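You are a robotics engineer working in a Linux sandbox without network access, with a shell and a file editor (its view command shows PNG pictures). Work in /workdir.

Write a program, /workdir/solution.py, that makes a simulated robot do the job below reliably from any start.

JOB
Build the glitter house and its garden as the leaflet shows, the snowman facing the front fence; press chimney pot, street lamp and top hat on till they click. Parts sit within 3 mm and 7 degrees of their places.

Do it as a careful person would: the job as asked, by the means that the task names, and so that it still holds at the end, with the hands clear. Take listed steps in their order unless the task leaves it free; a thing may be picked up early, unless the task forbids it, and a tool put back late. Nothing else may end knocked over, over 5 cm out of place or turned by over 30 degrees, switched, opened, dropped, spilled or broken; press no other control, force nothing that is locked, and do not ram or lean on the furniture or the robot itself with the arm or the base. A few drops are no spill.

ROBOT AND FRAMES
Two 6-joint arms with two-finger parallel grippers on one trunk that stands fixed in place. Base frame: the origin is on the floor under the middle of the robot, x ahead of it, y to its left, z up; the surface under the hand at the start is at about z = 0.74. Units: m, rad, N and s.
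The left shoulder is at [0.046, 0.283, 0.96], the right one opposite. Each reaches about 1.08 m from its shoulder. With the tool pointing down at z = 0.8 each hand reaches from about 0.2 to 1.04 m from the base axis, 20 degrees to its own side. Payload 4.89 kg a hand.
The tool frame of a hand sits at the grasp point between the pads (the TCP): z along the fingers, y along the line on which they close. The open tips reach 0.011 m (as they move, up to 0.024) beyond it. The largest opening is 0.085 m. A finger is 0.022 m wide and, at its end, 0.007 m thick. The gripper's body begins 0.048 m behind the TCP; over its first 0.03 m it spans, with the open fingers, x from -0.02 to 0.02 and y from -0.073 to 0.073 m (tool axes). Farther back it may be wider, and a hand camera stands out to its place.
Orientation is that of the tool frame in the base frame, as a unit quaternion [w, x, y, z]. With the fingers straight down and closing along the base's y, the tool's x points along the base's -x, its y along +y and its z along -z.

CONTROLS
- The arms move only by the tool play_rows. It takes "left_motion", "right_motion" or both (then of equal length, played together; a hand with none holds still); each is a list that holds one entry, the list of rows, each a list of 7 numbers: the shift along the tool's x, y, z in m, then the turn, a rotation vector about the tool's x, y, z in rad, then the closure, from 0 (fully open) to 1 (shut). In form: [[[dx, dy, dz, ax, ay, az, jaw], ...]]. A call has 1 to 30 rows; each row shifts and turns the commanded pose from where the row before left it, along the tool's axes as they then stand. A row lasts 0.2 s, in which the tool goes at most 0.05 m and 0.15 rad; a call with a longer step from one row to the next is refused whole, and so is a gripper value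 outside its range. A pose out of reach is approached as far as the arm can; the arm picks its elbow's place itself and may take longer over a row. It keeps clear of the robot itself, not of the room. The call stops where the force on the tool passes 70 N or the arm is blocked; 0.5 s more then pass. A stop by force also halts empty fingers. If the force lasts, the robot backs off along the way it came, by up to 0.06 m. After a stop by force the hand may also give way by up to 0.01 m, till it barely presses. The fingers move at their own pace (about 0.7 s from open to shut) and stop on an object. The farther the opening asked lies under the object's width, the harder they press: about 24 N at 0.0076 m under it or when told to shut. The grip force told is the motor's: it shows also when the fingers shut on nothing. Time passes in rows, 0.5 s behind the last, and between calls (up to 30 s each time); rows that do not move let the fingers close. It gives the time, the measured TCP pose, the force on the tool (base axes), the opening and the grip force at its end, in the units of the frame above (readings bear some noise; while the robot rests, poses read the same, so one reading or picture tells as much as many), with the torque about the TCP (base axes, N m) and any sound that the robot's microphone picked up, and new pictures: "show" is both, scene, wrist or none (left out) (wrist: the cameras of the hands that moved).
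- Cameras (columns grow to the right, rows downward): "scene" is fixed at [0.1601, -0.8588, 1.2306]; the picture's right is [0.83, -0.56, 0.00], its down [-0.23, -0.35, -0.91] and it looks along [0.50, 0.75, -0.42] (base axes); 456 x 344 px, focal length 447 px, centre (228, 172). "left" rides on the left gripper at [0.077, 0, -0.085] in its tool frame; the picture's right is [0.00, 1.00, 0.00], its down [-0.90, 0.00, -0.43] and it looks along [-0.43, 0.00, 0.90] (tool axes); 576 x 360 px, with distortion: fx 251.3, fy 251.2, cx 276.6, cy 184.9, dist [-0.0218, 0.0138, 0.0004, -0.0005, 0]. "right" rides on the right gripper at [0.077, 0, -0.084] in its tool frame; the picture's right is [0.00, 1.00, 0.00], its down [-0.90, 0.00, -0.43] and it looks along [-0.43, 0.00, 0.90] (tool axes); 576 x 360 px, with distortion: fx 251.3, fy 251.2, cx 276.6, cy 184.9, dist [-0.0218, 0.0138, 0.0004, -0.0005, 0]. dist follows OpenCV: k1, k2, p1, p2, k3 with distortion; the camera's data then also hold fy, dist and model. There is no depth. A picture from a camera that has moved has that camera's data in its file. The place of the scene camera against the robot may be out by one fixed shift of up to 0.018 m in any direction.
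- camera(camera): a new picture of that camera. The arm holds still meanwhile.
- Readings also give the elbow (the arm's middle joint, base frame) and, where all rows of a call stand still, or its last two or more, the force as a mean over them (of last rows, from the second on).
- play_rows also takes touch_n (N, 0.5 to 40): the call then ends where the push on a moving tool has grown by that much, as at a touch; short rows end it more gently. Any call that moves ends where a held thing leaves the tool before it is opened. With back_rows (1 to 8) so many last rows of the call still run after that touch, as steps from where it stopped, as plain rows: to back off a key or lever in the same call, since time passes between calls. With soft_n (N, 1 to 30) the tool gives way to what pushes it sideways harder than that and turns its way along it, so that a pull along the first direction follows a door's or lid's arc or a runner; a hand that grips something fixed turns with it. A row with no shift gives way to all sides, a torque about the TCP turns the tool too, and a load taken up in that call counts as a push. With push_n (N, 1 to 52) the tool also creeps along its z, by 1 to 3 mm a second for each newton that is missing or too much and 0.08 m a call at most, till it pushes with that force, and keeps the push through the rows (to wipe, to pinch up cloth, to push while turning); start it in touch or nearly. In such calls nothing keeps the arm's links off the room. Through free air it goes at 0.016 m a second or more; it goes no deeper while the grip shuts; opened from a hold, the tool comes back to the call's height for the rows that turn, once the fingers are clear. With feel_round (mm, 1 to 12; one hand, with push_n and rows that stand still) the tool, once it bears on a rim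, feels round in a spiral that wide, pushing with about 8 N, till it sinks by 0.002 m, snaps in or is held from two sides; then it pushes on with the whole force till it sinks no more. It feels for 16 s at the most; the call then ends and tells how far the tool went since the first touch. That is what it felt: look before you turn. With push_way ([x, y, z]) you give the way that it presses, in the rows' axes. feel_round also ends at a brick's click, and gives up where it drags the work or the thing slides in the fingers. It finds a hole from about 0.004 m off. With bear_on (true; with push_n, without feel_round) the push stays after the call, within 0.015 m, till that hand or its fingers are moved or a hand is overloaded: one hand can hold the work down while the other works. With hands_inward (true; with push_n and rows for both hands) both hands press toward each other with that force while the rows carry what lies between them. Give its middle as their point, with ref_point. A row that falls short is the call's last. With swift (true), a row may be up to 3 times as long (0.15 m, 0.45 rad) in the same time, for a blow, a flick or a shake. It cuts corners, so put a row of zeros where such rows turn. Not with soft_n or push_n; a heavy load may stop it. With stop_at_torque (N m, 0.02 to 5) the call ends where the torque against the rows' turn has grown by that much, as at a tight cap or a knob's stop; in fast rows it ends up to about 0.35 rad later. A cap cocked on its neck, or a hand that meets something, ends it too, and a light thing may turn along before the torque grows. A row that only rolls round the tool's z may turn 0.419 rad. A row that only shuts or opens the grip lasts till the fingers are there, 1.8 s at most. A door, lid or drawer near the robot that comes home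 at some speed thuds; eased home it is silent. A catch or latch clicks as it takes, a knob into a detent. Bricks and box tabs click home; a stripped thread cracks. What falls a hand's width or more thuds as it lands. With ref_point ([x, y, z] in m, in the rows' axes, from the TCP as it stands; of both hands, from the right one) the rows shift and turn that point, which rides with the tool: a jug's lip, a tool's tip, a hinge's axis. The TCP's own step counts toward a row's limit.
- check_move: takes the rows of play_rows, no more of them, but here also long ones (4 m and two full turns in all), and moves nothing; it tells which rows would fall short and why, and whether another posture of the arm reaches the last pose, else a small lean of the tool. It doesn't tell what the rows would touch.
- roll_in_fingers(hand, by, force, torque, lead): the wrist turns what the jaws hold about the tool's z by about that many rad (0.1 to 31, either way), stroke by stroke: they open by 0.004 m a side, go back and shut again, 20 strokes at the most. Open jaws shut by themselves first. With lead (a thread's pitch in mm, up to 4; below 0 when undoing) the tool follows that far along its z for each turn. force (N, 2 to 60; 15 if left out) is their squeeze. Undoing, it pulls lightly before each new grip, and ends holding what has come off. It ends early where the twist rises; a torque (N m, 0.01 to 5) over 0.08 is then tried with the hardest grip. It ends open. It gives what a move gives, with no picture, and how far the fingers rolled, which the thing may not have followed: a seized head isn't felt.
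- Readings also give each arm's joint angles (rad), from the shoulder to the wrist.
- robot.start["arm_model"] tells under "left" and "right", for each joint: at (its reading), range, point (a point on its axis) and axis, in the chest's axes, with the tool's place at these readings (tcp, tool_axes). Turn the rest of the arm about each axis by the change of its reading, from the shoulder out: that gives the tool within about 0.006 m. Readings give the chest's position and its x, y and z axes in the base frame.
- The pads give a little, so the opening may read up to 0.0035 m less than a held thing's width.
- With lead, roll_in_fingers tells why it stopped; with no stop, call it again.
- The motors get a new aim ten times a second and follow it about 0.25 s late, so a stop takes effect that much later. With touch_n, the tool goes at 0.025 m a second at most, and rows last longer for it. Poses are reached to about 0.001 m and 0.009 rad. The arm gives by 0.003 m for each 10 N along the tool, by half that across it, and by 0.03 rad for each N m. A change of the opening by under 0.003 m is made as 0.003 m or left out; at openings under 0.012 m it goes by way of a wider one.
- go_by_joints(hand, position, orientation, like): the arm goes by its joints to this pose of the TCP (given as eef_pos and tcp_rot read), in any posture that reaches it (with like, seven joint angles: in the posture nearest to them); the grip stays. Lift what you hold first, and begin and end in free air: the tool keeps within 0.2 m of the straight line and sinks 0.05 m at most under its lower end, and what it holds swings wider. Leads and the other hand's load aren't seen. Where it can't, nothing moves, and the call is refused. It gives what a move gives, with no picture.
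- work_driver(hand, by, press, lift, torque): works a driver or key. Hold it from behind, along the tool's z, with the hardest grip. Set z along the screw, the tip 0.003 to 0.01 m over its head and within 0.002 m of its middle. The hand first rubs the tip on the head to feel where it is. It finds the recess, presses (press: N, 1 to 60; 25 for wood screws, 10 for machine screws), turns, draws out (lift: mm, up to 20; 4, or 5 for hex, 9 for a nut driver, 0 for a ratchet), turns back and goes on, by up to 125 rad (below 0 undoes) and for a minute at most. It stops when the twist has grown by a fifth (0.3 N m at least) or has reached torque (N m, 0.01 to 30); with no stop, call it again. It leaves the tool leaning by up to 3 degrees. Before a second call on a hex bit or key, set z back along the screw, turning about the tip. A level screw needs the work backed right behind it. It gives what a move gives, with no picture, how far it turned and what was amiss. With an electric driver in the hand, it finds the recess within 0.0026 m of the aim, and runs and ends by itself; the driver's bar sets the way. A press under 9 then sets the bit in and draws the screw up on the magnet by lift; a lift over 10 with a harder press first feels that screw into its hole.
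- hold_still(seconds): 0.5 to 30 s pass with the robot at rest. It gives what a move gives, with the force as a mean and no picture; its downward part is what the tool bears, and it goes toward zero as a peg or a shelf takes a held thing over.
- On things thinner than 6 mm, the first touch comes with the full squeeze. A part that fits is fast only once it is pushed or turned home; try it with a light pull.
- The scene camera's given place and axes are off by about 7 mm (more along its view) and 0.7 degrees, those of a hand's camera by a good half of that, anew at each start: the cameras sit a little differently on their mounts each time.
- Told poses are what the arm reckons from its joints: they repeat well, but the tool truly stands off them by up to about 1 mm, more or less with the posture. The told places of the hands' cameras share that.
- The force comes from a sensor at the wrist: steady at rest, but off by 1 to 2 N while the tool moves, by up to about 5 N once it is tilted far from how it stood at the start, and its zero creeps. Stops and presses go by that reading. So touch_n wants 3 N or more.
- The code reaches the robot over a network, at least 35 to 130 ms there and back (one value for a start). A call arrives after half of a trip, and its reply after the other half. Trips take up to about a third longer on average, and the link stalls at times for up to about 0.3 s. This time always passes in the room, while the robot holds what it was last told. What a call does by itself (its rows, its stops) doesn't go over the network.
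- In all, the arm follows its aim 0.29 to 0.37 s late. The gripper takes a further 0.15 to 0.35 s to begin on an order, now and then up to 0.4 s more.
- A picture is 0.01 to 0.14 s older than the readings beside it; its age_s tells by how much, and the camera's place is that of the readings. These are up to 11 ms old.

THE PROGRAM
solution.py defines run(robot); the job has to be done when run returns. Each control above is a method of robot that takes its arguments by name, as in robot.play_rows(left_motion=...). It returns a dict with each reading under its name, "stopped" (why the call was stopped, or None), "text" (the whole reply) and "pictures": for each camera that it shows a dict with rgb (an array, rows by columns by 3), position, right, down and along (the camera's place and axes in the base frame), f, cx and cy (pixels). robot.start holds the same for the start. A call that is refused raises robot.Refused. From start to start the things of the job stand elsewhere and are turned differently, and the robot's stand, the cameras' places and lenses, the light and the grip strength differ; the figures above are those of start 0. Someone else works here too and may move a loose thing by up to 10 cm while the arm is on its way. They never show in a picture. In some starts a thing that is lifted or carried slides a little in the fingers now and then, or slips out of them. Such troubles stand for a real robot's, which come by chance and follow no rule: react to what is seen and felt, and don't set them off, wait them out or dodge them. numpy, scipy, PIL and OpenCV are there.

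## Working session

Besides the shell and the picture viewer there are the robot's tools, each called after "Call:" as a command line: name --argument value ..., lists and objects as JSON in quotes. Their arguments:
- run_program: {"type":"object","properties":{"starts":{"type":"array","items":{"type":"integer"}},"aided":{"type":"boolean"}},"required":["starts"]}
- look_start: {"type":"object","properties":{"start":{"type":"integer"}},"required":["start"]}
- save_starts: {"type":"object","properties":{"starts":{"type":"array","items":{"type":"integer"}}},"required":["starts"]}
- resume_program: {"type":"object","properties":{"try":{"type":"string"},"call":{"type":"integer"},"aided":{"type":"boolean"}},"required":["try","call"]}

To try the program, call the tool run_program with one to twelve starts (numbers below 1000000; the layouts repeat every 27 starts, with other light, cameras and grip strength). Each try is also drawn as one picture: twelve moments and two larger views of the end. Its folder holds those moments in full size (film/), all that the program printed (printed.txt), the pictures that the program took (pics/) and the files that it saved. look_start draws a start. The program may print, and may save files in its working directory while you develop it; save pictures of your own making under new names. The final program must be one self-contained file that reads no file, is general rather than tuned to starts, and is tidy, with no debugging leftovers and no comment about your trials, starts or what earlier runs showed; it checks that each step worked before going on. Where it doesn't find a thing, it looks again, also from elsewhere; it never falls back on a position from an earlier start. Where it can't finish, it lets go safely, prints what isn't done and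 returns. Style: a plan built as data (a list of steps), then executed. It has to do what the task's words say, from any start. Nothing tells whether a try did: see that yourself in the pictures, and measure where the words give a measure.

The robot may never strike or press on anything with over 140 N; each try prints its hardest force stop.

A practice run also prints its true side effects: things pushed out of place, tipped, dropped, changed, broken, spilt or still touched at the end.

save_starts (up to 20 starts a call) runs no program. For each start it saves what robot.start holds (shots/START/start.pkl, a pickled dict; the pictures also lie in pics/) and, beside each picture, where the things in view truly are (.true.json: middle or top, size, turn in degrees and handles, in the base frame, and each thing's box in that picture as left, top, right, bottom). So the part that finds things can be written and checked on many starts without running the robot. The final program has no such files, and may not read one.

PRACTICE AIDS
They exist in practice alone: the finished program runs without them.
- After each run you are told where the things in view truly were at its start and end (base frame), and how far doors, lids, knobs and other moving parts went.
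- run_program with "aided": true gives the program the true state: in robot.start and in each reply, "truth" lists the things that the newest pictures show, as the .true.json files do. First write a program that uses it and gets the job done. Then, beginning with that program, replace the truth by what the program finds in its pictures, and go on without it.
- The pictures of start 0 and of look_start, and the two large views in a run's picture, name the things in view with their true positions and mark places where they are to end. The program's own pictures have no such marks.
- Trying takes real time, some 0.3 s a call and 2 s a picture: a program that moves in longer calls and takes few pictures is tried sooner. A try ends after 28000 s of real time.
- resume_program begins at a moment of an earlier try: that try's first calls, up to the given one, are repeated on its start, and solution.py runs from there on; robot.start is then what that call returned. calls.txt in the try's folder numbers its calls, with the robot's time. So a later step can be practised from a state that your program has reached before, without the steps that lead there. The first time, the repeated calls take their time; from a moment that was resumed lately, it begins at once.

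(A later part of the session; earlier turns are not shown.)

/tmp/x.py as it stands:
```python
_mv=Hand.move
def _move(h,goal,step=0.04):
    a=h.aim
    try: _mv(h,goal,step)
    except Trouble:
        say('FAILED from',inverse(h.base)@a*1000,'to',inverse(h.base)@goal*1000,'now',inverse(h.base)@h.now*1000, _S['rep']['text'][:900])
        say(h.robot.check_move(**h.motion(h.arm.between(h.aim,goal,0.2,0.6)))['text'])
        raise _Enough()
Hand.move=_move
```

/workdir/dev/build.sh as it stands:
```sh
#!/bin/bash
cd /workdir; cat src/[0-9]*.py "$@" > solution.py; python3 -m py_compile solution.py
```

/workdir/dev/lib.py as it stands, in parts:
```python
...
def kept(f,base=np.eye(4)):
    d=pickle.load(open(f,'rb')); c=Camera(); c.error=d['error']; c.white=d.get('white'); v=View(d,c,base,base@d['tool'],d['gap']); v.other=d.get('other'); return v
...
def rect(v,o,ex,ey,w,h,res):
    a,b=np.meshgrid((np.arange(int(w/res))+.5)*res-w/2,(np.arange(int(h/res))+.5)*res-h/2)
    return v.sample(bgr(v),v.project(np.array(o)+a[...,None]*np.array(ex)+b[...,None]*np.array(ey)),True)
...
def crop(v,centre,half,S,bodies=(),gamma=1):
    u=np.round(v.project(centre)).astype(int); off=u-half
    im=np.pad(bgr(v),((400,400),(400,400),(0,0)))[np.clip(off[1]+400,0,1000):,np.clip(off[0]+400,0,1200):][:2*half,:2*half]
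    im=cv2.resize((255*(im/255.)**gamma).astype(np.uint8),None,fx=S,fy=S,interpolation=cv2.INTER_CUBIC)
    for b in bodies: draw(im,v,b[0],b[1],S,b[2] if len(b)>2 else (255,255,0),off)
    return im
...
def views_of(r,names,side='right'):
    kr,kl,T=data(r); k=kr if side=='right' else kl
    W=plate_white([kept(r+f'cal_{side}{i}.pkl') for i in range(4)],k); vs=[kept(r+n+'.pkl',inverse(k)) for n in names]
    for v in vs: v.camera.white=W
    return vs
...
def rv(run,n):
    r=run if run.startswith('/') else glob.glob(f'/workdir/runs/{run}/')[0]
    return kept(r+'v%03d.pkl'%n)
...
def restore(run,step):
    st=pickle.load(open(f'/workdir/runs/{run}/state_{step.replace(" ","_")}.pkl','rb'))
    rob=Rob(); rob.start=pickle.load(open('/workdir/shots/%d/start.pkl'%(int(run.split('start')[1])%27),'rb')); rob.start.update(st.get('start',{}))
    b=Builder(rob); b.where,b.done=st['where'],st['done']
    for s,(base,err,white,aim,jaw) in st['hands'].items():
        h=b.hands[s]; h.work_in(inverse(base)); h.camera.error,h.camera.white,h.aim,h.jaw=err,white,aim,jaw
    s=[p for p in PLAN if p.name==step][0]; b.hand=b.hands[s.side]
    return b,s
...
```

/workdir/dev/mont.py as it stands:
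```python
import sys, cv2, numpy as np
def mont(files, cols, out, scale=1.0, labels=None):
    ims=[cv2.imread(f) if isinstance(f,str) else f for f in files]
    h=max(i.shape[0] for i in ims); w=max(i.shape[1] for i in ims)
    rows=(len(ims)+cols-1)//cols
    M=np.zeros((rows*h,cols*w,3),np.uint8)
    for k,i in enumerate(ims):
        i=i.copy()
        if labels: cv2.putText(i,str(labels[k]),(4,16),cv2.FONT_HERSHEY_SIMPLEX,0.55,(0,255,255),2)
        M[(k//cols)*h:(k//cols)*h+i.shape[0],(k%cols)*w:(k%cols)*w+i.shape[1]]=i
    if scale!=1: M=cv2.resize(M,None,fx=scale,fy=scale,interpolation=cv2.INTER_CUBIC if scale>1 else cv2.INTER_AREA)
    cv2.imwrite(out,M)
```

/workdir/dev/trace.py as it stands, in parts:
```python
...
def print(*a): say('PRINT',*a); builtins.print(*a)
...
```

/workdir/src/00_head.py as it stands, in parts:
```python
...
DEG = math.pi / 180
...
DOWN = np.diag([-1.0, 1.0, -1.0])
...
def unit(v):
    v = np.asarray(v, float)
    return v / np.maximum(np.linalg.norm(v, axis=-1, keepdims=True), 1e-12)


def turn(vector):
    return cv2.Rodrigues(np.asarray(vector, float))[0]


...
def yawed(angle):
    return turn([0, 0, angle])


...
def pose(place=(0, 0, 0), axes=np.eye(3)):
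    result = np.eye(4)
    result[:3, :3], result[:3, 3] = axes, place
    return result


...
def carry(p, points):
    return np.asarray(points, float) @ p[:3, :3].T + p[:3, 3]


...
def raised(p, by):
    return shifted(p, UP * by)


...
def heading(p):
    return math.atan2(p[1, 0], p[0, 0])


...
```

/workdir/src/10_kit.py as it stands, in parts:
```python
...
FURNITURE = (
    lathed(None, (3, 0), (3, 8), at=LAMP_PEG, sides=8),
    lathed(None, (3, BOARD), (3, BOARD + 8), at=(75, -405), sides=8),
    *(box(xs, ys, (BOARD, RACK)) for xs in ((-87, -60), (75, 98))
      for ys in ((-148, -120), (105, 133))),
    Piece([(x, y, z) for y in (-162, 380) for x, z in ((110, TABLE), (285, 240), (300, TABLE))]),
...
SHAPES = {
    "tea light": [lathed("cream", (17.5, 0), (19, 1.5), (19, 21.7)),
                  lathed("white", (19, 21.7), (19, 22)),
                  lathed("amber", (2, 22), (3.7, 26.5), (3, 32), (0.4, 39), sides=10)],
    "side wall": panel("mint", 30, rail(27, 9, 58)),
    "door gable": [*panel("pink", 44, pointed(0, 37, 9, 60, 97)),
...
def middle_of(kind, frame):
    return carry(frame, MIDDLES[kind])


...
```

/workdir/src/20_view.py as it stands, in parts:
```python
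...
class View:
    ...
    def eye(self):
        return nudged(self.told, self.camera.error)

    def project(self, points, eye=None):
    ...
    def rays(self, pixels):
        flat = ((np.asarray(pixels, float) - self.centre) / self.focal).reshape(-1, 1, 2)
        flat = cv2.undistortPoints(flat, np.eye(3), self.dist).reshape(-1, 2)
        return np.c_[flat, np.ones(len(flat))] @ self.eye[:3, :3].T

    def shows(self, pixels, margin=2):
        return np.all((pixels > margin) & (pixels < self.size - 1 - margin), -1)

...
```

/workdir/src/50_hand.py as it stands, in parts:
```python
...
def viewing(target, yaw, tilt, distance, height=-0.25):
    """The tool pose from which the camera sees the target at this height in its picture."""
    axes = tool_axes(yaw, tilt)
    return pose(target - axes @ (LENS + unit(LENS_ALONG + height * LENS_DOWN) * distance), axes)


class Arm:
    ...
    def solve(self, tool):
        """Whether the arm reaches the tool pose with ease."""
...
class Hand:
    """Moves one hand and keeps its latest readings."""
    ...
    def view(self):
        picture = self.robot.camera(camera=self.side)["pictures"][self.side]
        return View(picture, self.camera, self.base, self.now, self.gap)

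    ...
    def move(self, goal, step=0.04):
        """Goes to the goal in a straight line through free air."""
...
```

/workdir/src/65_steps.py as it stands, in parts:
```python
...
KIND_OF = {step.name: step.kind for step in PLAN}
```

```bash
cd /workdir/dev; cat > /tmp/a.py <<'E'
from lib import *
ims=[]
for name in ('door gable','back gable','gate'):
  for sgn in (-1,1):
    best=[]
    for run in ('017_start10','017_start0','017_start3'):
      for f in sorted(glob.glob(f'/workdir/runs/{run}/v*.pkl')):
        v=kept(f); w=v.other['where']
        if name not in w or 'roof' in v.other['done'] and name!='gate': continue
        fr=w[name]; c=middle_of(KIND_OF[name],fr); d=v.eye[:3,3]-c
        if v.shows(v.project(c),50): best.append((sgn*d[0]/np.linalg.norm(d)**2,f))
    v=kept(max(best)[1]); c=middle_of(KIND_OF[name],v.other['where'][name])
    ims.append(rect(v,c,[0,sgn,0],[0,0,-1],0.1,0.11,0.0004))
cv2.imwrite('/tmp/a.png',np.hstack(ims))
E
./py /tmp/a.py
```

```text
(no output)
```

View /tmp/a.png

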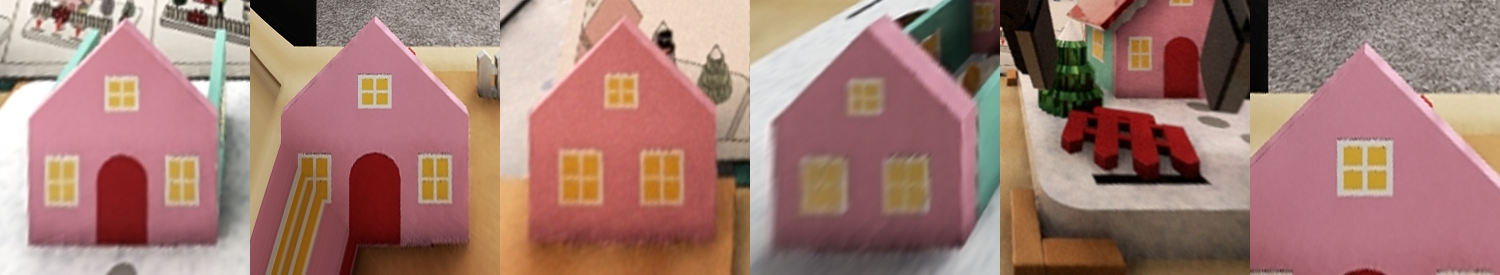

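```bash
cd /workdir; python3 - <<'E'
import pickle
d=pickle.load(open('shots/10/start.pkl','rb')); st={k:d[k] for k in ('arm_model','chest position','chest axes')}
open('/tmp/x.py','w').write('''
import pickle
def run(robot):
    robot.start.update(%r)
    R,L=Hand(robot,'right'),Hand(robot,'left'); R.jaw=1.0
    R.move(raised(R.aim,0.25))
    print(R.aim.round(2))
    a=R.aim[:3,:3]; a=yawed(-heading(pose(axes=a@DOWN)))@a
    R.move(pose([0.55,-0.08,1.05],turn([65*DEG,0,0])@a))
    c=carry(R.aim,[0,0,0.045])
    for i,(yaw,tilt) in enumerate(((90,62),(65,62),(115,62))):
        L.move(viewing(c,yaw*DEG,tilt*DEG,0.26))
        v=L.view(); cv2.imwrite('u%%d.png'%%i,(v.rgb[...,::-1]*255).astype(np.uint8))
        pickle.dump(dict(rgb=(v.rgb*255).round().astype(np.uint8),position=v.told[:3,3],right=v.told[:3,0],down=v.told[:3,1],along=v.told[:3,2],f=v.focal[0],fy=v.focal[1],cx=v.centre[0],cy=v.centre[1],dist=v.dist,error=v.camera.error,tool=v.tool,gap=v.gap,other=R.now),open('v%%03d.pkl'%%i,'wb'))
'''%st)
E
dev/build.sh /tmp/x.py
```

```text
(no output)
```

Call:
resume_program --try "017_start10" --call 229

```text
start 10: the program crashed; ended at 556 s after 5 calls; force stops 0; side effects: house roof is still touched; picture: runs/021_start10/film.png
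truly, at the start (base frame, m): side wall middle [0.636, 0.355, 0.778], turned -90.0 degrees; side wall middle [0.566, 0.355, 0.778], turned -90.0 degrees; back gable middle [0.636, 0.262, 0.798], turned -90.0 degrees; door gable middle [0.566, 0.262, 0.798], turned -90.0 degrees; garden gate middle [0.496, 0.262, 0.772], turned -90.0 degrees; picket fence middle [0.496, 0.355, 0.769], turned -90.0 degrees; picket fence middle [0.496, 0.44, 0.769], turned -90.0 degrees; picket fence middle [0.566, 0.44, 0.769], turned -90.0 degrees; picket fence middle [0.636, 0.44, 0.769], turned -90.0 degrees; small glitter tree middle [0.438, -0.216, 0.777], turned -57.0 degrees; small glitter tree middle [0.43, -0.278, 0.777], turned -76.0 degrees; tall glitter tree middle [0.637, -0.356, 0.783], turned -96.0 degrees; battery tea light middle [0.452, -0.118, 0.769], turned 177.0 degrees; glitter roof middle [0.608, -0.172, 0.788], turned -90.0 degrees; snowman middle [0.503, -0.244, 0.778], turned -107.0 degrees; chimney pot middle [0.442, -0.374, 0.757], turned -90.0 degrees
truly, at the end (base frame, m): side wall middle [0.601, 0.055, 0.782], turned 0.0 degrees; side wall middle [0.601, 0.124, 0.782], turned 0.0 degrees; back gable middle [0.631, 0.09, 0.802], turned -90.0 degrees; door gable middle [0.571, 0.09, 0.802], turned -90.0 degrees; garden gate middle [0.496, 0.262, 0.772], turned -90.0 degrees; picket fence middle [0.496, 0.355, 0.769], turned -90.0 degrees; picket fence middle [0.496, 0.44, 0.769], turned -90.0 degrees; picket fence middle [0.566, 0.44, 0.769], turned -90.0 degrees; picket fence middle [0.636, 0.44, 0.769], turned -90.0 degrees; small glitter tree middle [0.438, -0.216, 0.777], turned -57.0 degrees; small glitter tree middle [0.43, -0.278, 0.777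], turned -76.0 degrees; tall glitter tree middle [0.637, -0.356, 0.783], turned -96.0 degrees; battery tea light middle [0.601, 0.09, 0.773], turned 167.0 degrees; glitter roof middle [0.547, -0.045, 1.034], turned -90.0 degrees; snowman middle [0.503, -0.244, 0.778], turned -107.0 degrees; chimney pot middle [0.442, -0.374, 0.757], turned -90.0 degrees
[[-0.98 -0.02 -0.18  0.56]
 [-0.02  1.   -0.01 -0.14]
 [ 0.18 -0.   -0.98  1.08]
 [ 0.    0.    0.    1.  ]]
Traceback (most recent call last):
  File "solution.py", line 1746, in run
    L.move(viewing(c,yaw*DEG,tilt*DEG,0.26))
    ~~~~~~^^^^^^^^^^^^^^^^^^^^^^^^^^^^^^^^^^
  File "solution.py", line 1191, in move
    raise Trouble(f"the {self.side} hand cannot reach its goal")
<run_path>.Trouble: the left hand cannot reach its goal
```

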